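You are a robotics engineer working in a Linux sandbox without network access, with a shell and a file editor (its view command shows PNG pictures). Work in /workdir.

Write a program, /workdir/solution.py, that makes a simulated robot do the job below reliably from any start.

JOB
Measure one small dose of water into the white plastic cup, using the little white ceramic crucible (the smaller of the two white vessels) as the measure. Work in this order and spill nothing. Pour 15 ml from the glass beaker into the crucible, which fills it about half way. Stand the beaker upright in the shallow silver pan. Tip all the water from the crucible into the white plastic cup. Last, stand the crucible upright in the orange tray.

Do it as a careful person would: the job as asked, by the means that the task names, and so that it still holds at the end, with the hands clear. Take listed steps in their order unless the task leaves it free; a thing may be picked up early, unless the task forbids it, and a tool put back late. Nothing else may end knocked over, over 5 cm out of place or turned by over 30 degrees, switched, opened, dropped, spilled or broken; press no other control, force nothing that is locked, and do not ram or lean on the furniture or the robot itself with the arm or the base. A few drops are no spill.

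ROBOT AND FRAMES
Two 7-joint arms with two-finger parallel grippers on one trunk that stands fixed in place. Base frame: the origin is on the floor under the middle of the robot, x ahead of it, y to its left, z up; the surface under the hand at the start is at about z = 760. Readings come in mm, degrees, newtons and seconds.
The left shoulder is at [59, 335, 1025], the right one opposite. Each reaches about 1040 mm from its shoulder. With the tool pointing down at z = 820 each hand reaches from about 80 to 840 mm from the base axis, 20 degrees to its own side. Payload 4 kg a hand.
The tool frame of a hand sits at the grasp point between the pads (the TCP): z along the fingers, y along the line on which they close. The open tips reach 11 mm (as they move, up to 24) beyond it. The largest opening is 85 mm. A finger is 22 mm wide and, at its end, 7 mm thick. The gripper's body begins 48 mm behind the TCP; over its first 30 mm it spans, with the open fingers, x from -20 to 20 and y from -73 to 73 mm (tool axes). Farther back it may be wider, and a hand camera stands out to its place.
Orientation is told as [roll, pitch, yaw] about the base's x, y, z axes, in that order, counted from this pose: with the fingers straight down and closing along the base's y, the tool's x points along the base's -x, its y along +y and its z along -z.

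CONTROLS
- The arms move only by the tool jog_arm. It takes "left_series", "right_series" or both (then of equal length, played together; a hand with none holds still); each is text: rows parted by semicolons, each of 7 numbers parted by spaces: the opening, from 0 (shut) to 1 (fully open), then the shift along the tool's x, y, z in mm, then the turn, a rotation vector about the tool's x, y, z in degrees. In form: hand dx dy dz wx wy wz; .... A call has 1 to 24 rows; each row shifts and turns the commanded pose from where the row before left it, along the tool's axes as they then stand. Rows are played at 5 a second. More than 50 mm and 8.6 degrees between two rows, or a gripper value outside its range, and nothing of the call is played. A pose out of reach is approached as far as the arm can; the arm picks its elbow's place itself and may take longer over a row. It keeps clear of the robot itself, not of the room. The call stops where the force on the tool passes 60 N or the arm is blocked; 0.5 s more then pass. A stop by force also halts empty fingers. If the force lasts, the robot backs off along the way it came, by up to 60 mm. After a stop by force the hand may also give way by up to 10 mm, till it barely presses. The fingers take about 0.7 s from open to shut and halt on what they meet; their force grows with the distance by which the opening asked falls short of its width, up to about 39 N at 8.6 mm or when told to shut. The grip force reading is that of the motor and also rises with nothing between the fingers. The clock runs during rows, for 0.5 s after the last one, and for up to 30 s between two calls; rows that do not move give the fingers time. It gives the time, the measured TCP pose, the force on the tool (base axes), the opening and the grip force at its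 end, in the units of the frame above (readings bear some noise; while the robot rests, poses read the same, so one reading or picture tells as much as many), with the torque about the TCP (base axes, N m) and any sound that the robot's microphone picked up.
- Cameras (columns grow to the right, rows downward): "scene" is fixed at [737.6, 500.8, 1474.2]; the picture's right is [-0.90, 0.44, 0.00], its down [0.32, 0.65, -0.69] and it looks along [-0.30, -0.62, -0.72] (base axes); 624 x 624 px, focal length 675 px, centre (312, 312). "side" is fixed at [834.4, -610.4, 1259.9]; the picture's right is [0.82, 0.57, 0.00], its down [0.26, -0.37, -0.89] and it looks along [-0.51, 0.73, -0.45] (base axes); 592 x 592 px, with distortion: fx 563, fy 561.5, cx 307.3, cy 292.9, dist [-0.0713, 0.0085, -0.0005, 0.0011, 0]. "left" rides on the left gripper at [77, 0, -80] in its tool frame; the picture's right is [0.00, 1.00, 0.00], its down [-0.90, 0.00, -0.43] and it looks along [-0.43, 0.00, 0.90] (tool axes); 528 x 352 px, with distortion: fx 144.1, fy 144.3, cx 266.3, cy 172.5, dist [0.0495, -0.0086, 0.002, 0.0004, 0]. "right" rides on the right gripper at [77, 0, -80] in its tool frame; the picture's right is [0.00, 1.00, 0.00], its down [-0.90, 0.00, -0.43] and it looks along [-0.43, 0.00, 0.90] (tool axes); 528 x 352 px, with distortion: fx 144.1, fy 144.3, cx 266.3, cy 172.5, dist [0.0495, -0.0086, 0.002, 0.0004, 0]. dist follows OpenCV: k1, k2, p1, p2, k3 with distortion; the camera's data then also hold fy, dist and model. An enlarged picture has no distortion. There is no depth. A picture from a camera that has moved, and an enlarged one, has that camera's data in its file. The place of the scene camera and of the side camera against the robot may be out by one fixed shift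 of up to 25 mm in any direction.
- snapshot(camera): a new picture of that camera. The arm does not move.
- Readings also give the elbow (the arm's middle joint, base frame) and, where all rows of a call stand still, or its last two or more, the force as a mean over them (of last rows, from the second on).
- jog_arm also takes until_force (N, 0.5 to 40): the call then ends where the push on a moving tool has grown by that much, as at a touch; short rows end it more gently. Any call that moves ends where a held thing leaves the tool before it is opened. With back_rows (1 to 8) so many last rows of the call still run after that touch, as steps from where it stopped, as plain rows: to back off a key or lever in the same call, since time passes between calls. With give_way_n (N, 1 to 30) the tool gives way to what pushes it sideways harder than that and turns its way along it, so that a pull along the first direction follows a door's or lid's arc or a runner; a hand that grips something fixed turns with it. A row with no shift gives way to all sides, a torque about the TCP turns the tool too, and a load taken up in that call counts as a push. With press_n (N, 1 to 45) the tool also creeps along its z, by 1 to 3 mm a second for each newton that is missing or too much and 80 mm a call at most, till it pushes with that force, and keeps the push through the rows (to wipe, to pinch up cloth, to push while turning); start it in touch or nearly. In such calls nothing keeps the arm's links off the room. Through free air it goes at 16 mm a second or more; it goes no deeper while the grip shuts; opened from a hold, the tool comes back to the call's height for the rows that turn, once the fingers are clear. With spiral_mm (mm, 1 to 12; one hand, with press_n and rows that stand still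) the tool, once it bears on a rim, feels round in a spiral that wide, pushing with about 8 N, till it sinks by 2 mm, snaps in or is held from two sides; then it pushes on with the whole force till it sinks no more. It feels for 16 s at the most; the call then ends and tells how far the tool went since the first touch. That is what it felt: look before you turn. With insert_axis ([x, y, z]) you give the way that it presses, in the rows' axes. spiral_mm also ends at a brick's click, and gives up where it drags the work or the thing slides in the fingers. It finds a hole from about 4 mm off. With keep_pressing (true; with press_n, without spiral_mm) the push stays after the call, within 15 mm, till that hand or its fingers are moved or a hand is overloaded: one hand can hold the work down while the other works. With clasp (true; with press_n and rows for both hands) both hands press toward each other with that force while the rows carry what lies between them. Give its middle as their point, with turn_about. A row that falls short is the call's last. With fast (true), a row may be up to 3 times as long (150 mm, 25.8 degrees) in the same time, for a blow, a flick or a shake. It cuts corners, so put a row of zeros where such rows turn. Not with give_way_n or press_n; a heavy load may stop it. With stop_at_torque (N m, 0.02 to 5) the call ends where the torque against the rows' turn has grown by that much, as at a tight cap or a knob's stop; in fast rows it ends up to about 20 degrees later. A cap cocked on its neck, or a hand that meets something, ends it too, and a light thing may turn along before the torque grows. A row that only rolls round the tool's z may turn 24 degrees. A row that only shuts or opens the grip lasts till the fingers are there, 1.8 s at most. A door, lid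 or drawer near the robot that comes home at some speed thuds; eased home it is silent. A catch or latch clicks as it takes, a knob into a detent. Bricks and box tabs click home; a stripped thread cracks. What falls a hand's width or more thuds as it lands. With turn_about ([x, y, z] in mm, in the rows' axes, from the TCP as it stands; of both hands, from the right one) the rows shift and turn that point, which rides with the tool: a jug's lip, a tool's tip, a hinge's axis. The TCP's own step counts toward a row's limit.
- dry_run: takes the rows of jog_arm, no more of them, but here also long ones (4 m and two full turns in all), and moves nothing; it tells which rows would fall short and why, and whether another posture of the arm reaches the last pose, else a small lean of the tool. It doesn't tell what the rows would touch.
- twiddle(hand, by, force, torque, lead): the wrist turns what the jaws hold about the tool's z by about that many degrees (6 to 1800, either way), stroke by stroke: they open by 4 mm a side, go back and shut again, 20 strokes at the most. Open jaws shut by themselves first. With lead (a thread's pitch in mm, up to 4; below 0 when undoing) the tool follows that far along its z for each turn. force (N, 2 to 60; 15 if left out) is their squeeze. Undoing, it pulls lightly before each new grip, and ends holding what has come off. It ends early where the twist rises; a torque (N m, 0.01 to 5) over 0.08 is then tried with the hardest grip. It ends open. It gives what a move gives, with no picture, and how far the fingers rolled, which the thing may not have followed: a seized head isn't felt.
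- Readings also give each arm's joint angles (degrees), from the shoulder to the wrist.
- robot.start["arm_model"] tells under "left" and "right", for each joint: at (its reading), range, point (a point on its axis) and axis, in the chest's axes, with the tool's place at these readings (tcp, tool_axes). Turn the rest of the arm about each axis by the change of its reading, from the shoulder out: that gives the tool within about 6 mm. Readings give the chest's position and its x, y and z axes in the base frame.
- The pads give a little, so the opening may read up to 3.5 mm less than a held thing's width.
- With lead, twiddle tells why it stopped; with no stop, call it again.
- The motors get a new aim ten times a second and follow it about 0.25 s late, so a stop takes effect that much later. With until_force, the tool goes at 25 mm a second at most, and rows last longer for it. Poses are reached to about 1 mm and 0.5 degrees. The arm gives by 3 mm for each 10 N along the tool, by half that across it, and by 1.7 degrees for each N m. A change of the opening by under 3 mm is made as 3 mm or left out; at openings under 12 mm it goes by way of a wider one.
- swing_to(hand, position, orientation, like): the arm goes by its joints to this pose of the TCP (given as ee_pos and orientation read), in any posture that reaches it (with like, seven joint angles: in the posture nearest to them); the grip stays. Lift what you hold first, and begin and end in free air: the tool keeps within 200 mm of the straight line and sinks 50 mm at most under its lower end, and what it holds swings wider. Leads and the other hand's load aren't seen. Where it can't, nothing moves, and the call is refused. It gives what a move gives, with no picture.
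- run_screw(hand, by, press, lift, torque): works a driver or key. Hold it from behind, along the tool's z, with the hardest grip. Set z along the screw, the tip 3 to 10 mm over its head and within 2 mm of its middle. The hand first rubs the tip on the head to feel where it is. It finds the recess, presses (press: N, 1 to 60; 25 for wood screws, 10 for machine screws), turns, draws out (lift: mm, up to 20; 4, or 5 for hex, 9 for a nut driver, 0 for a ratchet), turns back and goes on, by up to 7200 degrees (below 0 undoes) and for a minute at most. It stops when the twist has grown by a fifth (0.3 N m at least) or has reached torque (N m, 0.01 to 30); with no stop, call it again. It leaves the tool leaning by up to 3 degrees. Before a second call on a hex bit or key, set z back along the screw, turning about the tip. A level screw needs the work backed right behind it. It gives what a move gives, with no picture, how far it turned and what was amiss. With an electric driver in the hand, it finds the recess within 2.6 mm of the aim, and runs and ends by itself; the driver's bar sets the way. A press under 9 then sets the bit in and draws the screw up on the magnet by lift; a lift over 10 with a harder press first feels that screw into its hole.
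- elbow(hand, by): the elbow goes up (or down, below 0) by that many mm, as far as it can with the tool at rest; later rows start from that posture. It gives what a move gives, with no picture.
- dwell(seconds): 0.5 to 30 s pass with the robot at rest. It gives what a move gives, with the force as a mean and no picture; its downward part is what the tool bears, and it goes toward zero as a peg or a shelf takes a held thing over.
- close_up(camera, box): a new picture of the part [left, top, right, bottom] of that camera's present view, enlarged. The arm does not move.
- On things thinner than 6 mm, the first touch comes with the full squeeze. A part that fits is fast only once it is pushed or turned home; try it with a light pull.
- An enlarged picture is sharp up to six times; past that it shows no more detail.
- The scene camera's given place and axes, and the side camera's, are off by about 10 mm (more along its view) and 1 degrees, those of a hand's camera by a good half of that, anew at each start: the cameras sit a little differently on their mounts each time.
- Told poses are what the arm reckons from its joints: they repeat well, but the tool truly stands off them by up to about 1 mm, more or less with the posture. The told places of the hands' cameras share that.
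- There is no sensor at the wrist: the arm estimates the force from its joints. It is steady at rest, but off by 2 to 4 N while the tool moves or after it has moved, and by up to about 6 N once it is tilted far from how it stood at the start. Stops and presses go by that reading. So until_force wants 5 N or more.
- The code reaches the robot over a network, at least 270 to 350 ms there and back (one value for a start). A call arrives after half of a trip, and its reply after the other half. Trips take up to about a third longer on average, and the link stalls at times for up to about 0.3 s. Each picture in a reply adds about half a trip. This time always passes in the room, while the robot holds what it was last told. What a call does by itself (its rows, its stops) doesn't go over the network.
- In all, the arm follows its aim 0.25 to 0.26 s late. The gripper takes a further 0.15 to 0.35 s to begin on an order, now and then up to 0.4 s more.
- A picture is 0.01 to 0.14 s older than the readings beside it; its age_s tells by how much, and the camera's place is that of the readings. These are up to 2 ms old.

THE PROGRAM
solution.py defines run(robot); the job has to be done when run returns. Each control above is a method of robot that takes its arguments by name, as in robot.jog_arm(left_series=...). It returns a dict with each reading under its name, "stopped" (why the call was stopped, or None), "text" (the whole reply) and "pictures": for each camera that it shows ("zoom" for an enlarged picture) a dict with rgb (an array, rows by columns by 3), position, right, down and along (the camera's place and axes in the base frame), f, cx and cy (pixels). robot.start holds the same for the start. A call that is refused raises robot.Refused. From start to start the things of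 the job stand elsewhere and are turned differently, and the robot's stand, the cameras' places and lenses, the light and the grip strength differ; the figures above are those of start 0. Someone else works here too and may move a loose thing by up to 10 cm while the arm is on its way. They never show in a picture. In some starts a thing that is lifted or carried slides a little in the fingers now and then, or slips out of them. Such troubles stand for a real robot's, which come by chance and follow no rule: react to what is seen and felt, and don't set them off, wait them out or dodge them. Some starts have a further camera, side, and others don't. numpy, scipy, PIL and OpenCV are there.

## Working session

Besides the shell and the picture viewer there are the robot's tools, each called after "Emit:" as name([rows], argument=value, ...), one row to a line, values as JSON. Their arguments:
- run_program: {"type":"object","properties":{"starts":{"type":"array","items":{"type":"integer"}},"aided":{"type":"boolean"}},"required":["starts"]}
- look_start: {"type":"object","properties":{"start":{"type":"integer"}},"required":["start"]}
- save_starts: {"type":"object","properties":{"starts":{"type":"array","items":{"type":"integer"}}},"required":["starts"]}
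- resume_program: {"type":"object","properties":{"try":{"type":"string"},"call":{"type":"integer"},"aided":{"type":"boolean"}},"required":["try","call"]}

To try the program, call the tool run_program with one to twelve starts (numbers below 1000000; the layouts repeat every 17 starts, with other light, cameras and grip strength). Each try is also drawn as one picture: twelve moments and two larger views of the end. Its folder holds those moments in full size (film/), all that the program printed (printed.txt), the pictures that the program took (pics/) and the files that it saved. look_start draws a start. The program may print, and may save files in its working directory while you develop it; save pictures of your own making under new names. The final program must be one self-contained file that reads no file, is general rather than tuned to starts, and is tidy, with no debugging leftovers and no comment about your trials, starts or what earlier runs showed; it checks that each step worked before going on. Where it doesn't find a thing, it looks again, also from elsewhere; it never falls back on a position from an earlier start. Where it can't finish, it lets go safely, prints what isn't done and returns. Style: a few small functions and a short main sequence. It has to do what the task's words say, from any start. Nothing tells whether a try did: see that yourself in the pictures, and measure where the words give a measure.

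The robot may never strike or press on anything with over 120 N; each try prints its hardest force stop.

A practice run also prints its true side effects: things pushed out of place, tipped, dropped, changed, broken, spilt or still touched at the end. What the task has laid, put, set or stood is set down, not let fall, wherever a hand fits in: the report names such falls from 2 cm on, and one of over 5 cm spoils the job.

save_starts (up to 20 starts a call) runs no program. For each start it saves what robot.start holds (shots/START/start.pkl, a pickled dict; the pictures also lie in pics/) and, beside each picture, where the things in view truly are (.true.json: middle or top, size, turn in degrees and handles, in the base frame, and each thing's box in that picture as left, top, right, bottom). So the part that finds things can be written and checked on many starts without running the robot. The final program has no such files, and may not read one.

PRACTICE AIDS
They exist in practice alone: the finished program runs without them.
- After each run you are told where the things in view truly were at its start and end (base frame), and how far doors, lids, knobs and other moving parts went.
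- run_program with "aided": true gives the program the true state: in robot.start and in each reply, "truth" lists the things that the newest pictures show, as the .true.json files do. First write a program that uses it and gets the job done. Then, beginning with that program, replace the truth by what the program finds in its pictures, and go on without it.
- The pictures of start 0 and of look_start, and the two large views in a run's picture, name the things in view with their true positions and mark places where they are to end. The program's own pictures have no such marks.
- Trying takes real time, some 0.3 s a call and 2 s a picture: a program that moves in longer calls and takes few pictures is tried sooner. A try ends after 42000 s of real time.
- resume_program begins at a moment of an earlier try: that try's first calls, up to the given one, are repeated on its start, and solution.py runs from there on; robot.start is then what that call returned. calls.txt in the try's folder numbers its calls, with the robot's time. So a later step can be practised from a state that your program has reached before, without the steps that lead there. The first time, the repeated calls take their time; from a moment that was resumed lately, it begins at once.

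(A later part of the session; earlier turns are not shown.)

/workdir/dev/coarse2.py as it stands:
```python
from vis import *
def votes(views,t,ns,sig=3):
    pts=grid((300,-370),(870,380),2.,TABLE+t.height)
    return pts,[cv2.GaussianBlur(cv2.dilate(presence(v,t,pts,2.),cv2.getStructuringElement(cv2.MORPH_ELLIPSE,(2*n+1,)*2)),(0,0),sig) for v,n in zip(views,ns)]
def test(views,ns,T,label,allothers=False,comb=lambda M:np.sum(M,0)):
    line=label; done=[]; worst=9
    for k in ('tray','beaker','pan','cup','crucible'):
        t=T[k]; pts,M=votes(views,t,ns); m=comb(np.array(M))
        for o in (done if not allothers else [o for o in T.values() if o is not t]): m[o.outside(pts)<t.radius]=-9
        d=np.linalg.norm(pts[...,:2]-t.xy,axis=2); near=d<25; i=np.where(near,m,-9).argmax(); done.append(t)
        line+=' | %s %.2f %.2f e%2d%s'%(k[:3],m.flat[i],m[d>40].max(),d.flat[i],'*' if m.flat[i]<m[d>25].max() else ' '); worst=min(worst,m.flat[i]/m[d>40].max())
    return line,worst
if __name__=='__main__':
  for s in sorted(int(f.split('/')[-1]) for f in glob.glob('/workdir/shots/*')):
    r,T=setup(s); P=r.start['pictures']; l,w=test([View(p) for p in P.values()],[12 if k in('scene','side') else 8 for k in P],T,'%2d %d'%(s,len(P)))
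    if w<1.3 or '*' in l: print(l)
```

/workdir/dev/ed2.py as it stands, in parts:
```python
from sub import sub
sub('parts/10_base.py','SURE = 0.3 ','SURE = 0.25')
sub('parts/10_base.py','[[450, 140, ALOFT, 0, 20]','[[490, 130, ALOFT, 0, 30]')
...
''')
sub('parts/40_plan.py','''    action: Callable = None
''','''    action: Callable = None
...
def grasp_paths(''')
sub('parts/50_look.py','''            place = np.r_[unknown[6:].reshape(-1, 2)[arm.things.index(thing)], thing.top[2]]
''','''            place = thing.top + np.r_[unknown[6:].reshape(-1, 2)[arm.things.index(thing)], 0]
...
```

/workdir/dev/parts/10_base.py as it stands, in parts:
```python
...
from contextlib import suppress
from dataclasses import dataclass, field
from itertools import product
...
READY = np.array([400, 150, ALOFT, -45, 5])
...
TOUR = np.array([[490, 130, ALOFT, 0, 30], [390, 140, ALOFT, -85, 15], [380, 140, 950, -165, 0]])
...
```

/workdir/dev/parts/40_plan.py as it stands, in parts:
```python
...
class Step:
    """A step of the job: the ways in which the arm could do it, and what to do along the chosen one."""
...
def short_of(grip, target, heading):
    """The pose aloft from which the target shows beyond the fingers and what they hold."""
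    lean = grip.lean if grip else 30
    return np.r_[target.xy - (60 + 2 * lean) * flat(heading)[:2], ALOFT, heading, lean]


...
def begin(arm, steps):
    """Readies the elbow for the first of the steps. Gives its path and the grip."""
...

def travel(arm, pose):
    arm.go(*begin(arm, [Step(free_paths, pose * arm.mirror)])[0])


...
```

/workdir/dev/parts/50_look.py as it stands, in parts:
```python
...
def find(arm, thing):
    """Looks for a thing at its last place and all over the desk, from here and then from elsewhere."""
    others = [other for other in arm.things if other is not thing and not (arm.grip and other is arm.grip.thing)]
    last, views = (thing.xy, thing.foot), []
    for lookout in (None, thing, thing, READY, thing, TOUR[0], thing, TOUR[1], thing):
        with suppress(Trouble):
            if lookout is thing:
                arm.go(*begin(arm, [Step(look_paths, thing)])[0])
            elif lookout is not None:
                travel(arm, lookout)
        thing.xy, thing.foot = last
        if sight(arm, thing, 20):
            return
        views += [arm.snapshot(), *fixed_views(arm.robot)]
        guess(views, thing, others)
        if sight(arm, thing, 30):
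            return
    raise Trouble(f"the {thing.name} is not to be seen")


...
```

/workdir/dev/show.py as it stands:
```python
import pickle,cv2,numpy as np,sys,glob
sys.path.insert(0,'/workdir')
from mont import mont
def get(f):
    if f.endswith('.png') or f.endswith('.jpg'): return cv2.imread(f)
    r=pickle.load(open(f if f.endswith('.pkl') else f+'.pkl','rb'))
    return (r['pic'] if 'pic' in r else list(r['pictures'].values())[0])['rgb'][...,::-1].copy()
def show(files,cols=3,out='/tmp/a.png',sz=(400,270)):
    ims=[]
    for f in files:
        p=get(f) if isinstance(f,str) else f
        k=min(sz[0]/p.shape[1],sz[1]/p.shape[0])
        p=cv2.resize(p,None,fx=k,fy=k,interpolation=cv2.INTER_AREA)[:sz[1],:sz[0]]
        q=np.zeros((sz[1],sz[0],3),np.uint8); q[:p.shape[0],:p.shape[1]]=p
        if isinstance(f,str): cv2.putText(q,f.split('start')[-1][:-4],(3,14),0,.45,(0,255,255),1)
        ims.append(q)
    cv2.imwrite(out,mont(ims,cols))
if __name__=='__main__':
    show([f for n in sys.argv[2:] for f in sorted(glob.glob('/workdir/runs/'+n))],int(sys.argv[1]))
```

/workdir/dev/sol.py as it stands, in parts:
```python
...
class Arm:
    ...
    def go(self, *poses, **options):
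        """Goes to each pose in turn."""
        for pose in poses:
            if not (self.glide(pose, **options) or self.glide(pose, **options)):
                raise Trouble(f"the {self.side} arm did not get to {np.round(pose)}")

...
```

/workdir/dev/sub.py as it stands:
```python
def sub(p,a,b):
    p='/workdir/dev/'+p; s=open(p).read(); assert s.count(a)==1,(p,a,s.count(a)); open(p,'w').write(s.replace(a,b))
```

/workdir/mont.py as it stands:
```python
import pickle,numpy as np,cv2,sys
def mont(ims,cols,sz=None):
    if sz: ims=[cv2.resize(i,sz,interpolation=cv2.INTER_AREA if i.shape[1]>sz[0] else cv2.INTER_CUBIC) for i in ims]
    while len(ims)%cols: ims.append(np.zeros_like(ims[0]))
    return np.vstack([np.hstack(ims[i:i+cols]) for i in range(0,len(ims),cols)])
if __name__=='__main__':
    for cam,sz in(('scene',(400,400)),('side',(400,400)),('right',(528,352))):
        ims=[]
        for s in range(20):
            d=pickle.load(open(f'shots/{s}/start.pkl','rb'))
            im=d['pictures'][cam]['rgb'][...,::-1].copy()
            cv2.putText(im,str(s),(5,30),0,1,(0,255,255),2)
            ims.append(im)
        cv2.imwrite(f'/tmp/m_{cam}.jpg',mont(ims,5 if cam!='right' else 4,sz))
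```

```bash
cd /workdir/dev && cat > ed3.py <<'E'
from sub import sub
sub('parts/40_plan.py','(60 + 2 * lean)','(60 + 1.5 * lean)')
sub('parts/10_base.py','import dataclass, field','import dataclass, field, replace')
sub('parts/50_look.py','''    last, views = (thing.xy, thing.foot), []
    for lookout in (None, thing, thing, READY, thing, TOUR[0], thing, TOUR[1], thing):
        with suppress(Trouble):
            if lookout is thing:
                arm.go(*begin(arm, [Step(look_paths, thing)])[0])
            elif lookout is not None:
                travel(arm, lookout)
        thing.xy, thing.foot = last
''','''    last, views = replace(thing), []
    for lookout in (None, last, thing, READY, thing, TOUR[0], thing, TOUR[1], thing):
        with suppress(Trouble):
            if lookout is not None:
                travel(arm, lookout)
        thing.xy, thing.foot = last.xy, last.foot
''')
sub('parts/40_plan.py','''def travel(arm, pose):
    arm.go(*begin(arm, [Step(free_paths, pose * arm.mirror)])[0])
''','''def travel(arm, end):
    """Goes to a pose, or to where a thing is in view."""
    step = Step(look_paths, end) if isinstance(end, Thing) else Step(free_paths, end * arm.mirror)
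    arm.go(*begin(arm, [step])[0])
''')
E
python3 ed3.py; sh build.sh; head -5 vis.py; time python3 coarse2.py
```

```text
import sys; sys.path.insert(0,'/workdir/dev')
from plantest import *
import glob,os
np.set_printoptions(suppress=True,precision=1,linewidth=200)
def load(pat): 
 0 4 | tra 2.52 2.44 e17  | bea 2.02 1.13 e 3  | pan 2.14 0.95 e 4  | cup 2.23 1.33 e 3  | cru 1.80 1.03 e 2 
 1 4 | tra 3.09 2.95 e17  | bea 1.92 0.96 e 2  | pan 1.75 0.77 e 7  | cup 1.68 0.90 e 8  | cru 1.41 1.01 e 7 
 2 4 | tra 3.21 3.01 e18  | bea 1.77 1.28 e17  | pan 1.36 1.21 e21  | cup 2.13 1.49 e14  | cru 1.68 1.47 e21 
 3 4 | tra 3.10 2.82 e 5  | bea 1.54 0.92 e 6  | pan 1.34 1.09 e11  | cup 2.00 1.04 e 2  | cru 1.80 1.06 e 4 
 4 4 | tra 3.15 2.97 e 3  | bea 1.74 0.90 e 8  | pan 2.05 0.98 e10  | cup 2.59 1.01 e 4  | cru 1.94 1.17 e 7 
 5 4 | tra 3.24 3.08 e 9  | bea 1.51 0.74 e11  | pan 1.42 0.90 e 9  | cup 2.01 0.83 e 3  | cru 1.64 1.05 e 3 
 6 4 | tra 2.69 2.74 e24* | bea 1.42 0.97 e 9  | pan 1.39 0.84 e10  | cup 1.39 1.04 e 2  | cru 1.36 0.95 e 8 
 7 4 | tra 3.09 2.95 e 8  | bea 1.84 1.20 e 4  | pan 1.78 1.31 e10  | cup 2.08 0.99 e 9  | cru 1.76 1.23 e 8 
 8 4 | tra 2.95 2.80 e12  | bea 1.54 1.03 e10  | pan 1.60 0.89 e 5  | cup 1.94 1.19 e 1  | cru 1.54 1.12 e 8 
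 9 4 | tra 2.42 2.44 e24* | bea 1.41 0.99 e 5  | pan 1.51 0.98 e 2  | cup 2.07 1.04 e 2  | cru 1.45 1.07 e 2 
10 4 | tra 2.73 2.66 e24  | bea 2.04 0.78 e 4  | pan 1.60 1.08 e10  | cup 2.20 1.05 e14  | cru 1.57 0.96 e 8 
11 4 | tra 2.55 2.51 e24* | bea 2.20 0.96 e 5  | pan 2.12 0.96 e 6  | cup 2.21 0.88 e 6  | cru 1.59 0.95 e 5 
12 4 | tra 3.11 2.94 e 6  | bea 1.57 0.98 e 7  | pan 1.90 0.86 e 3  | cup 2.07 0.99 e 1  | cru 1.72 1.11 e 4 
13 4 | tra 2.92 2.75 e13  | bea 1.75 1.20 e 9  | pan 1.66 1.18 e10  | cup 2.06 1.04 e 4  | cru 1.67 1.14 e 5 
14 4 | tra 3.07 2.94 e12  | bea 2.02 0.86 e 6  | pan 1.87 0.91 e 6  | cup 2.24 0.98 e 5  | cru 1.52 1.14 e 5 
15 4 | tra 3.06 2.85 e 5  | bea 1.54 1.06 e10  | pan 1.42 0.88 e 8  | cup 2.18 1.04 e10  | cru 1.84 0.96 e 7 
16 4 | tra 3.01 2.86 e 7  | bea 1.14 0.89 e11  | pan 1.83 0.91 e 3  | cup 2.10 1.11 e 6  | cru 1.71 1.23 e 8 
17 4 | tra 2.60 2.57 e24* | bea 1.96 0.91 e 1  | pan 2.05 0.97 e 5  | cup 2.08 0.85 e12  | cru 1.55 0.96 e 8 
18 4 | tra 3.11 2.96 e 8  | bea 2.11 1.29 e 8  | pan 1.97 1.31 e 5  | cup 1.94 1.09 e 5  | cru 1.65 1.40 e 9 
19 4 | tra 3.00 2.87 e15  | bea 1.70 1.03 e 5  | pan 1.88 1.02 e 5  | cup 1.98 0.99 e 2  | cru 1.67 1.18 e 7 
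20 4 | tra 3.18 3.05 e21  | bea 1.96 1.08 e 8  | pan 1.56 1.18 e17  | cup 2.11 1.11 e 8  | cru 1.64 1.00 e 6 
21 4 | tra 2.77 2.43 e 8  | bea 1.54 0.98 e 4  | pan 1.36 0.76 e 4  | cup 1.86 0.98 e 6  | cru 1.41 1.08 e 2 
22 4 | tra 2.28 2.34 e24* | bea 1.50 1.00 e 8  | pan 1.09 1.09 e24* | cup 1.47 1.06 e15  | cru 1.22 1.08 e 8 
23 4 | tra 3.11 2.98 e13  | bea 1.78 0.99 e13  | pan 1.70 1.03 e12  | cup 2.25 1.07 e 8  | cru 1.71 1.18 e10 
24 4 | tra 3.02 2.90 e14  | bea 1.83 1.36 e 5  | pan 1.74 1.13 e 6  | cup 2.42 1.55 e 9  | cru 1.57 1.28 e 7 
25 4 | tra 3.08 3.02 e20  | bea 1.66 0.98 e12  | pan 1.80 1.08 e10  | cup 2.15 1.24 e11  | cru 1.59 1.15 e11 
26 4 | tra 2.79 2.75 e24* | bea 2.14 1.13 e 3  | pan 1.70 0.91 e 5  | cup 2.64 0.85 e 2  | cru 1.51 0.99 e 2 
27 4 | tra 3.21 3.03 e15  | bea 1.77 1.04 e11  | pan 1.33 0.91 e10  | cup 2.26 0.89 e15  | cru 1.59 1.07 e12 
28 4 | tra 3.01 2.95 e16  | bea 1.83 0.88 e 6  | pan 1.86 0.93 e10  | cup 2.16 0.94 e 2  | cru 1.63 1.00 e 4 
29 4 | tra 3.04 2.97 e18  | bea 1.79 1.26 e 8  | pan 1.84 1.27 e14  | cup 2.20 1.04 e 5  | cru 1.64 1.20 e 5 
30 4 | tra 3.05 2.96 e20  | bea 2.18 1.03 e 7  | pan 1.77 1.18 e12  | cup 2.39 1.25 e11  | cru 1.90 1.03 e 6 
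31 4 | tra 2.89 2.73 e14  | bea 1.66 1.07 e 4  | pan 1.43 1.26 e16  | cup 1.60 1.20 e 6  | cru 1.38 1.10 e 3 
32 4 | tra 3.03 2.90 e10  | bea 1.53 1.13 e 2  | pan 1.68 1.12 e 2  | cup 2.09 0.86 e 2  | cru 1.59 1.25 e 3 
33 4 | tra 3.08 2.91 e 9  | bea 1.67 1.09 e 6  | pan 1.99 1.12 e 3  | cup 2.21 0.96 e 5  | cru 1.75 1.10 e 6 
35 4 | tra 3.06 2.86 e 7  | bea 1.96 0.88 e 4  | pan 2.12 0.82 e 3  | cup 2.25 0.86 e 2  | cru 1.84 1.25 e 5 
36 4 | tra 2.89 2.71 e15  | bea 1.73 1.17 e 4  | pan 1.38 1.02 e21  | cup 1.68 1.06 e 8  | cru 1.36 1.19 e11 
37 4 | tra 3.22 3.04 e11  | bea 2.00 0.98 e 2  | pan 1.73 0.83 e 5  | cup 2.20 0.90 e 0  | cru 1.85 1.00 e 2 
38 4 | tra 2.79 2.56 e 5  | bea 1.91 0.92 e 2  | pan 1.93 0.81 e 3  | cup 2.48 0.99 e 4  | cru 1.88 1.04 e 2 
39 4 | tra 3.16 3.05 e16  | bea 1.71 1.07 e13  | pan 1.49 0.93 e14  | cup 2.20 0.95 e 5  | cru 1.64 1.05 e 9 
40 4 | tra 3.06 2.90 e10  | bea 1.88 0.89 e 4  | pan 2.13 0.97 e 6  | cup 2.53 1.05 e 2  | cru 1.74 1.03 e 4 
real	0m26.277s
user	0m23.433s
sys	0m3.532s
```

Emit:
run_program(starts=[2,21,23,27,11,33], aided=true)

```text
start 2: the program ran to its end; ended at 481 s after 227 calls; force stops 0; side effects: none; picture: runs/012_start2/film.png
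truly, at the start (base frame, mm): lab beaker middle [505.0, -203.0, 807.0], turned -172.0 degrees; crucible middle [721.0, -17.0, 780.0], turned 0.0 degrees; weighing pan middle [705.0, -127.0, 768.0], turned -46.0 degrees; plastic cup middle [488.0, 58.0, 790.0], turned 89.0 degrees; small sample tray middle [533.0, 239.0, 772.0], turned 159.0 degrees
truly, at the end (base frame, mm): lab beaker middle [707.0, -125.0, 811.0], turned -97.0 degrees; crucible middle [534.0, 239.0, 784.0], turned 104.0 degrees; weighing pan middle [705.0, -127.0, 767.0], turned -46.0 degrees; plastic cup middle [488.0, 58.0, 790.0], turned 89.0 degrees; small sample tray middle [533.0, 239.0, 772.0], turned 159.0 degrees; bench cloth middle [413.0, 618.0, 901.0], its own corners [[300.0, 707.0, 901.0], [322.0, 511.0, 901.0], [519.0, 532.0, 901.0], [497.0, 728.0, 901.0]], 100% lying open; keyboard middle [560.0, -540.0, 773.0], turned -87.0 degrees; focus knob middle [460.0, 760.0, 948.0], turned to 0.0 degrees (shut 0.0, open 270.0); metallurgical microscope power switch middle [385.0, 800.0, 941.0], turned to -0.0 degrees (shut 0.0, open 24.0)
truly, parts that move: focus knob turns from 0 (shut) to 270 (open) degrees: 0 at the start, 0 to 0 on the way, 0 at the end; metallurgical microscope power switch turns from 0 (shut) to 24 (open) degrees: -0 at the start, -0 to -0 on the way, -0 at the end
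15.5 ml are in the crucible
Looking again: the tray is not where it was
calls 227 clock 481 real 1147

start 21: the program ran to its end; ended at 375 s after 185 calls; force stops 0; side effects: spilled 4 ml or g; something was spilt; picture: runs/012_start21/film.png
truly, at the start (base frame, mm): lab beaker middle [596.0, -82.0, 807.0], turned -175.0 degrees; crucible middle [541.0, 134.0, 780.0], turned 166.0 degrees; weighing pan middle [597.0, -211.0, 768.0], turned -148.0 degrees; plastic cup middle [482.0, 252.0, 790.0], turned -115.0 degrees; small sample tray middle [389.0, 117.0, 772.0], turned 164.0 degrees; bench cloth middle [363.0, 618.0, 901.0], its own corners [[250.0, 707.0, 901.0], [272.0, 511.0, 901.0], [469.0, 532.0, 901.0], [447.0, 728.0, 901.0]], 100% lying open
truly, at the end (base frame, mm): lab beaker middle [596.0, -211.0, 811.0], turned 71.0 degrees; crucible middle [386.0, 109.0, 784.0], turned -167.0 degrees; weighing pan middle [597.0, -211.0, 767.0], turned -148.0 degrees; plastic cup middle [482.0, 252.0, 790.0], turned -115.0 degrees; small sample tray middle [389.0, 117.0, 772.0], turned 164.0 degrees; bench cloth middle [363.0, 618.0, 901.0], its own corners [[250.0, 707.0, 901.0], [272.0, 511.0, 901.0], [469.0, 532.0, 901.0], [447.0, 728.0, 901.0]], 100% lying open; keyboard middle [510.0, -540.0, 773.0], turned -87.0 degrees; focus knob middle [410.0, 760.0, 948.0], turned to 0.0 degrees (shut 0.0, open 270.0); metallurgical microscope power switch middle [335.0, 800.0, 941.0], turned to -0.0 degrees (shut 0.0, open 24.0); flat monitor middle [760.0, -600.0, 920.0], turned -93.0 degrees
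truly, parts that move: focus knob turns from 0 (shut) to 270 (open) degrees: 0 at the start, 0 to 0 on the way, 0 at the end; metallurgical microscope power switch turns from 0 (shut) to 24 (open) degrees: -0 at the start, -0 to -0 on the way, -0 at the end
15.7 ml are in the crucible
calls 185 clock 374 real 952

start 23: the program ran to its end; ended at 374 s after 178 calls; force stops 0; side effects: none; picture: runs/012_start23/film.png
truly, at the start (base frame, mm): lab beaker middle [391.0, 9.0, 807.0], turned 99.0 degrees; crucible middle [381.0, -86.0, 780.0], turned -133.0 degrees; weighing pan middle [657.0, -168.0, 768.0], turned -101.0 degrees; plastic cup middle [628.0, 268.0, 790.0], turned 68.0 degrees; small sample tray middle [617.0, -18.0, 772.0], turned 124.0 degrees
truly, at the end (base frame, mm): lab beaker middle [660.0, -170.0, 811.0], turned 159.0 degrees; crucible middle [620.0, -18.0, 784.0], turned -28.0 degrees; weighing pan middle [657.0, -168.0, 767.0], turned -101.0 degrees; plastic cup middle [628.0, 268.0, 790.0], turned 68.0 degrees; small sample tray middle [617.0, -18.0, 772.0], turned 124.0 degrees; bench cloth middle [363.0, 618.0, 901.0], its own corners [[250.0, 707.0, 901.0], [272.0, 511.0, 901.0], [469.0, 532.0, 901.0], [447.0, 728.0, 901.0]], 100% lying open; keyboard middle [510.0, -540.0, 773.0], turned -87.0 degrees; focus knob middle [410.0, 760.0, 948.0], turned to 0.0 degrees (shut 0.0, open 270.0); metallurgical microscope power switch middle [335.0, 800.0, 941.0], turned to -0.0 degrees (shut 0.0, open 24.0); flat monitor middle [760.0, -600.0, 920.0], turned -93.0 degrees
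truly, parts that move: focus knob turns from 0 (shut) to 270 (open) degrees: 0 at the start, 0 to 0 on the way, 0 at the end; metallurgical microscope power switch turns from 0 (shut) to 24 (open) degrees: -0 at the start, -0 to -0 on the way, -0 at the end
13.9 ml are in the crucible
calls 178 clock 374 real 856

start 27: the program ran to its end; ended at 307 s after 172 calls; force stops 0; side effects: crucible a tipped; picture: runs/012_start27/film.png
truly, at the start (base frame, mm): lab beaker middle [547.0, -175.0, 807.0], turned 74.0 degrees; crucible middle [425.0, -8.0, 780.0], turned -40.0 degrees; weighing pan middle [757.0, -28.0, 768.0], turned 95.0 degrees; plastic cup middle [518.0, 226.0, 790.0], turned 88.0 degrees; small sample tray middle [689.0, 139.0, 772.0], turned -154.0 degrees; bench cloth middle [363.0, 618.0, 901.0], its own corners [[250.0, 707.0, 901.0], [272.0, 511.0, 901.0], [469.0, 532.0, 901.0], [447.0, 728.0, 901.0]], 100% lying open
truly, at the end (base frame, mm): lab beaker middle [548.0, -175.0, 807.0], turned 83.0 degrees; crucible middle [431.0, -14.0, 777.0], turned -34.0 degrees; weighing pan middle [757.0, -28.0, 768.0], turned 95.0 degrees; plastic cup middle [518.0, 226.0, 790.0], turned 88.0 degrees; small sample tray middle [689.0, 139.0, 772.0], turned -154.0 degrees; keyboard middle [510.0, -540.0, 773.0], turned -87.0 degrees; flat monitor middle [760.0, -600.0, 920.0], turned -93.0 degrees
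Looking again: the crucible is not where it was
Stopped: the crucible is not to be seen. Not done: pour the dose into the crucible; stand the beaker in the pan; tip the water into the cup; stand the crucible in the tray
calls 172 clock 306 real 573

start 11: the program ran to its end; ended at 301 s after 175 calls; force stops 0; side effects: crucible a tipped; picture: runs/012_start11/film.png
truly, at the start (base frame, mm): lab beaker middle [436.0, 27.0, 807.0], turned 117.0 degrees; crucible middle [580.0, 193.0, 780.0], turned -62.0 degrees; weighing pan middle [652.0, -200.0, 768.0], turned -178.0 degrees; plastic cup middle [534.0, 300.0, 790.0], turned -2.0 degrees; small sample tray middle [692.0, 130.0, 772.0], turned 36.0 degrees; bench cloth middle [363.0, 618.0, 901.0], its own corners [[250.0, 707.0, 901.0], [272.0, 511.0, 901.0], [469.0, 532.0, 901.0], [447.0, 728.0, 901.0]], 100% lying open
truly, at the end (base frame, mm): lab beaker middle [434.0, 27.0, 807.0], turned 71.0 degrees; crucible middle [578.0, 199.0, 777.0], turned -47.0 degrees; weighing pan middle [652.0, -200.0, 768.0], turned -178.0 degrees; plastic cup middle [534.0, 300.0, 790.0], turned -2.0 degrees; small sample tray middle [692.0, 130.0, 772.0], turned 36.0 degrees; keyboard middle [510.0, -540.0, 773.0], turned -87.0 degrees; flat monitor middle [760.0, -600.0, 920.0], turned -93.0 degrees
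truly, parts that move: focus knob turns from 0 (shut) to 270 (open) degrees: 0 at the start, 0 to 0 on the way, 0 at the end; metallurgical microscope power switch turns from 0 (shut) to 24 (open) degrees: -0 at the start, -0 to -0 on the way, -0 at the end
Looking again: the crucible is not where it was
Stopped: the crucible is not to be seen. Not done: pour the dose into the crucible; stand the beaker in the pan; tip the water into the cup; stand the crucible in the tray
calls 175 clock 301 real 577

start 33: the program ran to its end; ended at 367 s after 179 calls; force stops 0; side effects: none; picture: runs/012_start33/film.png
truly, at the start (base frame, mm): lab beaker middle [687.0, -222.0, 807.0], turned -48.0 degrees; crucible middle [422.0, -178.0, 780.0], turned -82.0 degrees; weighing pan middle [573.0, -171.0, 768.0], turned -173.0 degrees; plastic cup middle [521.0, 110.0, 790.0], turned 137.0 degrees; small sample tray middle [737.0, -9.0, 772.0], turned 1.0 degrees; keyboard middle [510.0, -540.0, 773.0], turned -87.0 degrees
truly, at the end (base frame, mm): lab beaker middle [574.0, -167.0, 811.0], turned -94.0 degrees; crucible middle [738.0, -10.0, 784.0], turned -66.0 degrees; weighing pan middle [573.0, -171.0, 767.0], turned -173.0 degrees; plastic cup middle [521.0, 110.0, 790.0], turned 137.0 degrees; small sample tray middle [737.0, -9.0, 772.0], turned 1.0 degrees; bench cloth middle [363.0, 618.0, 901.0], its own corners [[250.0, 707.0, 901.0], [272.0, 511.0, 901.0], [469.0, 532.0, 901.0], [447.0, 728.0, 901.0]], 100% lying open; keyboard middle [510.0, -540.0, 773.0], turned -87.0 degrees; flat monitor middle [760.0, -600.0, 920.0], turned -93.0 degrees
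15.1 ml are in the crucible
calls 179 clock 367 real 817
```

```bash
cd /workdir && for s in 27 11; do echo == $s; grep -v '^[0-9]* [0-9]* survey' runs/012_start$s/ev.txt | cut -c1-150 | head -32; done; echo == 21; grep -v '^[0-9]* [0-9]* survey' runs/012_start21/ev.txt | cut -c1-150
```

```text
== 27
56 98  plan left cost 0.63 lee 24 lean 30 (0 h-45) (-20 h-105) (0 h-90) (0 h-45)
56 98  plan right cost 0.92 lee 21 lean 30 (0 h45) (-20 h-105) (-20 h90) (-20 h-15)
56 98  plan left cost 0.63 lee 24 lean 30 (0 h-45) (-20 h-105) (0 h-90) (0 h-45)
56 98  plan right cost 0.92 lee 21 lean 30 (0 h45) (-20 h-105) (-20 h90) (-20 h-15)
58 119  plan left cost 0.53 lee 24 lean 30 (-20 h-105) (0 h-90) (0 h-45)
64 134 take sight l beaker OK sc 0.50 [ 548.2 -172.8] err [0.7 0.3] dz -1.7 head -105/-106 depth 7.1(104)
66 136 take sight l beaker OK sc 0.52 [ 548.1 -173. ] err [0.5 0.1] dz -1.4 head -108/-106 depth 6.9(105)
69 142 take sight l beaker OK sc 0.45 [ 548.1 -172. ] err [0.6 1.1] dz -1.4 head -105/-106 depth 3.1(65)
72 147 take grip beaker sc 0.51 slide [-1.1  0.  -0.8] w 69.9 err [-0.5 -0.  -0.9] tilt 1/0
74 150 take grip beaker sc 0.52 slide [-0.9  0.  -1.1] w 69.9 err [-0.7  0.3 -1. ] tilt 0/0
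76 152 take grip beaker sc 0.53 slide [-1.   0.  -1.4] w 69.9 err [-1.1  0.4 -0.9] tilt 0/-0
76 152  plan left cost 0.39 lee 20 lean 30 (0 h-135) (0 h-45)
79 159 measure_out sight l crucible OK sc 0.44 [425.   -8.2] err [ 0.  -0.2] dz -3.1 
80 159 measure_out grip beaker sc 0.51 slide [-1.4  0.  -1.7] w 69.9 err [-1.   0.6 -0.6] tilt 0/-0
82 162 measure_out grip beaker sc 0.50 slide [-2.   0.  -1.8] w 69.9 err [-1.5  0.8 -0.9] tilt 0/0
85 166 measure_out sight l crucible OK sc 0.34 [425.9  -7.7] err [0.9 0.3] dz 3.3 
85 166 measure_out CONTENT 0.0 7.0(9)
86 166 measure_out grip beaker sc 0.51 slide [-1.7  0.  -2. ] w 69.9 err [-1.   1.2 -1.2] tilt 1/2
88 169 measure_out sight l crucible OK sc 0.35 [425.7  -7.7] err [0.7 0.3] dz 2.8 
88 169 measure_out/burst BURST beyond 10.5 brim 10.2 depth 6.9
91 174 measure_out sight l crucible no sc 0.08 [425.7  -7.7] err [-4.3  6.3]  
91 174 measure_out RAISE Moved the crucible is not where it was
94 178 find sight l crucible no sc 0.13 [425.7  -7.7] err [-5.3  6.3]  
97 178 find guess crucible [422.  78.] [431. -14.]
98 178 find sight l crucible no sc 0.11 [422.  78.] err [-9. 92.]  
98 178 find plan left cost 0.17 lee 29 lean 30 (0 h14)
102 192 find sight l crucible no sc 0.14 [425.7  -7.7] err [-5.3  6.3]  
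105 192 find guess crucible [382. 308.] [431. -14.]
106 192 find sight l crucible no sc 0.07 [382. 308.] err [-49. 322.]  
106 192 find plan left cost 0.04 lee 40 lean 30 (0 h74)
108 200 find sight l crucible no sc -1.00 [425.7  -7.7] err [-5.3  6.3]  
111 200 find guess crucible [332. 106.] [431. -14.]
== 11
57 100  plan left cost 0.95 lee 14 lean 30 (0 h-45) (0 h-63) (0 h-123) (-20 h-63)
57 100  plan right cost 429.38 lee -727 lean 10 (0 h45) (0 h-63) (20 h162) (0 h72)
57 100  plan left cost 0.95 lee 14 lean 30 (0 h-45) (0 h-63) (0 h-123) (-20 h-63)
57 100  plan right cost 429.38 lee -727 lean 10 (0 h45) (0 h-63) (20 h162) (0 h72)
59 116  plan left cost 0.85 lee 14 lean 30 (0 h-63) (20 h-3) (0 h-33)
63 125 take sight l beaker OK sc 0.51 [434.7  29.3] err [-0.4  0.6] dz -1.4 head -63/-63 depth 5.6(115)
65 127 take sight l beaker OK sc 0.55 [434.7  29.3] err [-0.4  0.5] dz -0.9 head -63/-63 depth 5.6(109)
68 133 take sight l beaker OK sc 0.49 [433.7  30. ] err [-1.4  1.2] dz -0.0 head -63/-63 depth 45.1(46)
71 138 take grip beaker sc 0.48 slide [-1.1  0.   0.4] w 70.1 err [-1.5 -1.   0.5] tilt 1/0
73 141 take grip beaker sc 0.52 slide [-1.3  0.   0.2] w 70.1 err [-1.6 -0.5 -0.4] tilt 0/-0
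75 144 take grip beaker sc 0.53 slide [-1.1  0.  -0.1] w 70.1 err [-1.6 -0.4 -0.2] tilt 0/-0
75 144  plan left cost 0.38 lee 22 lean 30 (0 h42) (0 h-32)
79 154 measure_out sight l crucible OK sc 0.55 [580.5 193.3] err [0.5 0.3] dz 1.6 
80 154 measure_out grip beaker sc 0.45 slide [-1.3  0.  -0.6] w 70.1 err [-0.2 -0.   0.1] tilt 0/0
82 158 measure_out grip beaker sc 0.48 slide [-1.7  0.   0.4] w 70.1 err [-0.6 -0.9  0.4] tilt 0/-0
85 162 measure_out sight l crucible OK sc 0.39 [580.  192.6] err [-0.  -0.4] dz 3.6 
85 162 measure_out CONTENT 0.0 18.3(11)
86 162 measure_out grip beaker sc 0.45 slide [-1.1  0.   0.2] w 70.1 err [-0.3 -0.2  0.6] tilt 0/0
88 164 measure_out sight l crucible OK sc 0.41 [579.8 192.7] err [-0.2 -0.3] dz 3.5 
88 164 measure_out/burst BURST beyond 10.5 brim 8.3 depth 5.6
91 170 measure_out sight l crucible no sc 0.16 [579.8 192.7] err [-0.2 -6.3]  
91 170 measure_out RAISE Moved the crucible is not where it was
94 174 find sight l crucible no sc 0.14 [579.8 192.7] err [ 1.8 -6.3]  
97 174 find guess crucible [588. 308.] [578. 199.]
98 174 find sight l crucible no sc 0.10 [588. 308.] err [ 10. 109.]  
98 174 find plan left cost 0.07 lee 36 lean 30 (0 h42)
101 183 find sight l crucible no sc 0.14 [579.8 192.7] err [ 1.8 -6.3]  
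104 183 find guess crucible [566. 200.] [578. 199.]
105 183 find sight l crucible no sc 0.15 [566. 200.] err [-12.   1.]  
105 183 find plan left cost 0.06 lee 38 lean 30 (0 h42)
108 191 find sight l crucible no sc 0.14 [579.8 192.7] err [ 1.8 -6.3]  
111 191 find guess crucible [566. 202.] [578. 199.]
== 21
59 104  plan left cost 0.77 lee 18 lean 40 (0 h-45) (0 h3) (20 h-117) (0 h-87)
59 104  plan right cost 1.03 lee 13 lean 40 (0 h45) (20 h3) (0 h123) (0 h93)
59 104  plan left cost 0.77 lee 18 lean 40 (0 h-45) (0 h3) (20 h-117) (0 h-87)
59 104  plan right cost 1.03 lee 13 lean 40 (0 h45) (20 h3) (0 h123) (0 h93)
61 125  plan left cost 0.67 lee 18 lean 40 (0 h3) (20 h-117) (0 h-87)
65 135 take sight l beaker OK sc 0.67 [593.1 -82. ] err [-0.9  0.2] dz -2.8 head 6/5 depth 45.0(93)
67 137 take sight l beaker OK sc 0.67 [593.  -82.1] err [-1.   0.1] dz -2.3 head 6/5 depth 45.0(89)
70 143 take sight l beaker OK sc 0.49 [593.8 -81.9] err [-0.3  0.3] dz -1.5 head 6/5 depth 44.3(93)
73 148 take grip beaker sc 0.59 slide [ 0.8  0.  -1.2] w 69.8 err [ 0.3  0.5 -2.1] tilt 0/-0
75 151 take grip beaker sc 0.58 slide [ 0.3  0.  -1.4] w 69.8 err [-0.2  0.4 -1.9] tilt 0/0
77 153 take grip beaker sc 0.58 slide [ 0.6  0.  -1.4] w 69.8 err [ 0.2  0.2 -2.3] tilt 1/0
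77 153  plan left cost 0.50 lee 17 lean 40 (0 h-114) (0 h-99)
81 165 measure_out sight l crucible OK sc 0.52 [540.2 134.2] err [-0.8  0.2] dz -0.4 
82 165 measure_out grip beaker sc 0.53 slide [-0.8  0.  -2.9] w 69.5 err [ 0.4  0.3 -1.8] tilt 1/-0
84 168 measure_out grip beaker sc 0.51 slide [-0.9  0.  -3.3] w 69.5 err [ 0.4 -0.1 -0.9] tilt 29/30
87 174 measure_out sight l crucible OK sc 0.46 [540.6 133.7] err [-0.4 -0.3] dz -0.4 
87 174 measure_out CONTENT 0.0 5.0(4)
88 174 measure_out grip beaker sc 0.44 slide [-0.6  0.  -3.9] w 69.5 err [ 0.2 -0.2 -1.5] tilt 40/40
90 176 measure_out sight l crucible OK sc 0.46 [540.4 133.7] err [-0.6 -0.3] dz -0.2 
90 176 measure_out/burst BURST beyond 10.5 brim 49.4 depth 44.5
93 182 measure_out sight l crucible OK sc 0.38 [540.4 133.7] err [-0.6 -0.3] dz -0.1 
93 182 measure_out CONTENT 10.2 17.9(115)
94 182 measure_out grip beaker sc 0.41 slide [-0.7  0.  -4.2] w 69.5 err [ 0.9 -0.2 -2. ] tilt 40/40
96 185 measure_out sight l crucible OK sc 0.36 [540.5 133.7] err [-0.5 -0.3] dz 0.2 
96 185 measure_out/burst BURST beyond 7.5 brim 51.2 depth 47.5
99 190 measure_out sight l crucible OK sc 0.39 [540.5 133.6] err [-0.5 -0.4] dz -0.0 
99 190 measure_out CONTENT 12.9 14.5(127)
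100 190 measure_out grip beaker sc 0.41 slide [-1.   0.  -3.4] w 69.5 err [ 0.2 -0.3 -1.6] tilt 42/42
102 193 measure_out sight l crucible OK sc 0.38 [540.7 133.7] err [-0.3 -0.3] dz -0.1 
102 193 measure_out/burst BURST beyond 6.9 brim 51.7 depth 48.3
105 198 measure_out sight l crucible OK sc 0.40 [540.6 133.6] err [-0.4 -0.4] dz -0.1 
105 198 measure_out CONTENT 15.7 11.3(131)
107 204  plan left cost 0.31 lee 15 lean 40 (0 h-99)
110 211 stand sight l pan OK sc 0.45 [ 596.2 -210. ] err [-0.8  1. ] dz -1.0 
111 211 stand grip beaker sc 0.45 slide [-2.5  0.  -3.8] w 69.1 err [-0.1  0.2 -1.7] tilt 1/-0
114 217 stand grip beaker sc 0.45 slide [-1.6  0.  -3.7] w 69.1 err [ 0.1  0.4 -1.7] tilt 1/-0
117 225 stand/touch_down touch -0.7 stopped in row 16 (left hand): the force on the tool changed by as much as was asked; the commanded pose now lies 
121 231 stand/find sight l beaker OK sc 0.54 [ 595.8 -209.4] err [-0.8 -0.3] dz -1.9 head -108/-109 depth 50.4(83)
123 233 stand/find sight l pan OK sc 0.34 [ 596.4 -209.8] err [-0.6  1.2] dz -1.8 
128 249  plan left cost 1.15 lee 13 lean 35 (0 h-45) (0 h-115) (20 h-85) (0 h-100)
128 249  plan right cost 155.26 lee -251 lean 45 (0 h45) (0 h115) (0 h-35) (-20 h10)
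130 263  plan left cost 1.06 lee 13 lean 35 (0 h-114) (20 h-84) (0 h-99)
134 277 take sight l crucible OK sc 0.48 [540.3 134.4] err [-0.7  0.4] dz 0.1 
136 280 take sight l crucible OK sc 0.51 [540.4 134. ] err [-0.6  0. ] dz -0.1 
139 286 take sight l crucible OK sc 0.57 [540.5 133.9] err [-0.5 -0.1] dz 0.6 
142 290 take grip crucible sc 0.45 slide [0.6 0.  0.4] w 40.3 err [ 0.6 -0.   0.1] tilt 0/0
144 293 take grip crucible sc 0.46 slide [0.4 0.  0.2] w 40.3 err [ 0.3 -1.1  0.8] tilt 0/0
146 297 take grip crucible sc 0.46 slide [0.5 0.  0.3] w 40.3 err [ 0.4 -0.1  0.2] tilt 0/0
146 297  plan left cost 0.75 lee 14 lean 35 (20 h-84) (0 h-99)
151 307 tip_out sight l cup OK sc 0.55 [481.4 252.3] err [-0.6  0.3] dz -1.9 
152 307 tip_out grip crucible sc 0.41 slide [0.8 0.  0.5] w 40.0 err [ 0.2 -0.9  0.1] tilt 1/0
154 310 tip_out grip crucible sc 0.39 slide [0.3 0.  0.3] w 40.0 err [-0.1 -1.2 -0. ] tilt 10/9
157 316 tip_out grip crucible sc 0.39 slide [2.6 0.  0.8] w 38.2 err [-0.1  0.2 -0.1] tilt 19/20
158 316 tip_out sight l cup OK sc 0.41 [481.9 251.6] err [-0.1 -0.4] dz -1.5 
164 335 tip_out grip crucible sc 0.31 slide [2.6 0.  1.3] w 38.2 err [-3.2 -0.1 -1.4] tilt 11/20
164 335 tip_out CONTENT 0.0 3.0(18)
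165 338  plan left cost 0.31 lee 15 lean 35 (0 h-99)
168 342 stand sight l tray OK sc 0.85 [388.4 116.2] err [-0.6 -0.8] dz 0.0 
169 342 stand grip crucible sc 0.36 slide [2.2 0.  0.3] w 38.2 err [-3.  -0.1 -2.6] tilt 10/-0
172 348 stand grip crucible sc 0.32 slide [1.2 0.  6.5] w 38.9 err [-3.4  0.2 -1.5] tilt 11/-0
175 356 stand/touch_down touch 1.5 stopped in row 14 (left hand): the force on the tool changed by as much as was asked; the commanded pose now lies o
179 362 stand/find sight l crucible OK sc 0.38 [384.8 109.4] err [-1.2  0.4] dz 1.3 
181 364 stand/find sight l tray OK sc 0.92 [388.5 117.1] err [-0.5  0.1] dz 0.0 
```

```bash
cd /workdir && for s in 2 23 33; do echo == $s; grep 'BURST\|CONTENT\|RAISE\|tip_out grip\|stand/find sight . beaker\|STOP' runs/012_start$s/ev.txt | cut -c1-130; done; python3 dev/show.py 4 '012_start21/p0[9][039]*cruc*.pkl' '012_start21/p105*.pkl' '012_start21/p134*.pkl' '012_start21/p15[178]*.pkl' '012_start21/p16[49]*.pkl' '012_start21/p17[29]*.pkl'
```

```text
== 2
124 259 measure_out CONTENT 0.0 20.5(-2)
127 261 measure_out/burst BURST beyond 10.5 brim 49.5 depth 44.8
130 267 measure_out CONTENT 13.3 14.1(122)
133 270 measure_out/burst BURST beyond 5.3 brim 51.9 depth 48.6
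136 275 measure_out CONTENT 15.5 11.5(126)
154 314 stand/find sight r beaker OK sc 0.58 [ 707.  -127.5] err [ 0.2 -0.6] dz -2.8 head 84/83 depth 49.2(101)
187 398 tip_out grip crucible sc 0.35 slide [-0.1  0.   1.7] w 41.2 err [0.2 0.  1.2] tilt 0/-0
189 404 tip_out grip crucible sc 0.41 slide [-0.2  0.   1.8] w 41.2 err [0.1 0.6 1.7] tilt 9/10
192 409 tip_out grip crucible sc 0.42 slide [-0.2  0.   1.5] w 41.2 err [-0.7  0.6  1.4] tilt 20/21
199 428 tip_out grip crucible sc 0.41 slide [0.1 0.  2.1] w 41.2 err [-0.3  0.6  0.8] tilt 21/21
199 428 tip_out CONTENT 0.0 9.8(2)
203 436 stand RAISE Moved the tray is not where it was
== 23
86 165 measure_out CONTENT 0.0 29.5(-1)
89 168 measure_out/burst BURST beyond 10.5 brim 49.5 depth 44.7
92 174 measure_out CONTENT 13.9 13.4(108)
108 205 stand/find sight l beaker OK sc 0.57 [ 658.5 -170.5] err [ 0.4 -1.3] dz -0.9 head -21/-21 depth 49.2(106)
139 281 tip_out grip crucible sc 0.41 slide [-0.5  0.   1. ] w 40.7 err [-0.3 -1.5 -0.2] tilt 0/0
141 287 tip_out grip crucible sc 0.46 slide [-0.3  0.   1.5] w 40.7 err [0.3 0.3 0.8] tilt 13/14
144 293 tip_out grip crucible sc 0.42 slide [-1.   0.   1.6] w 40.7 err [ 0.2 -0.1  0.9] tilt 24/24
151 311 tip_out grip crucible sc 0.43 slide [-0.3  0.   1.4] w 40.7 err [-0.1 -0.4  0.2] tilt 24/25
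151 311 tip_out CONTENT 0.0 5.5(2)
== 33
92 178 measure_out CONTENT 0.0 13.9(1)
95 180 measure_out/burst BURST beyond 10.5 brim 49.7 depth 45.1
98 186 measure_out CONTENT 15.1 12.0(115)
116 219 stand/find sight r beaker OK sc 0.65 [ 574.7 -167. ] err [0.8 2. ] dz -2.1 head 84/86 depth 49.4(75)
146 297 tip_out grip crucible sc 0.46 slide [-0.1  0.   0.9] w 40.1 err [-0.9 -0.   1. ] tilt 0/0
148 301 tip_out grip crucible sc 0.34 slide [-0.5  0.   0.8] w 40.1 err [-0.5  0.   0.4] tilt 10/11
151 306 tip_out grip crucible sc 0.37 slide [-0.3  0.   1.3] w 40.3 err [-1.  -0.2 -0. ] tilt 22/22
158 326 tip_out grip crucible sc 0.37 slide [-0.3  0.   1.1] w 40.3 err [-0.5 -0.2  1. ] tilt 21/22
158 326 tip_out CONTENT 0.0 30.6(3)
```

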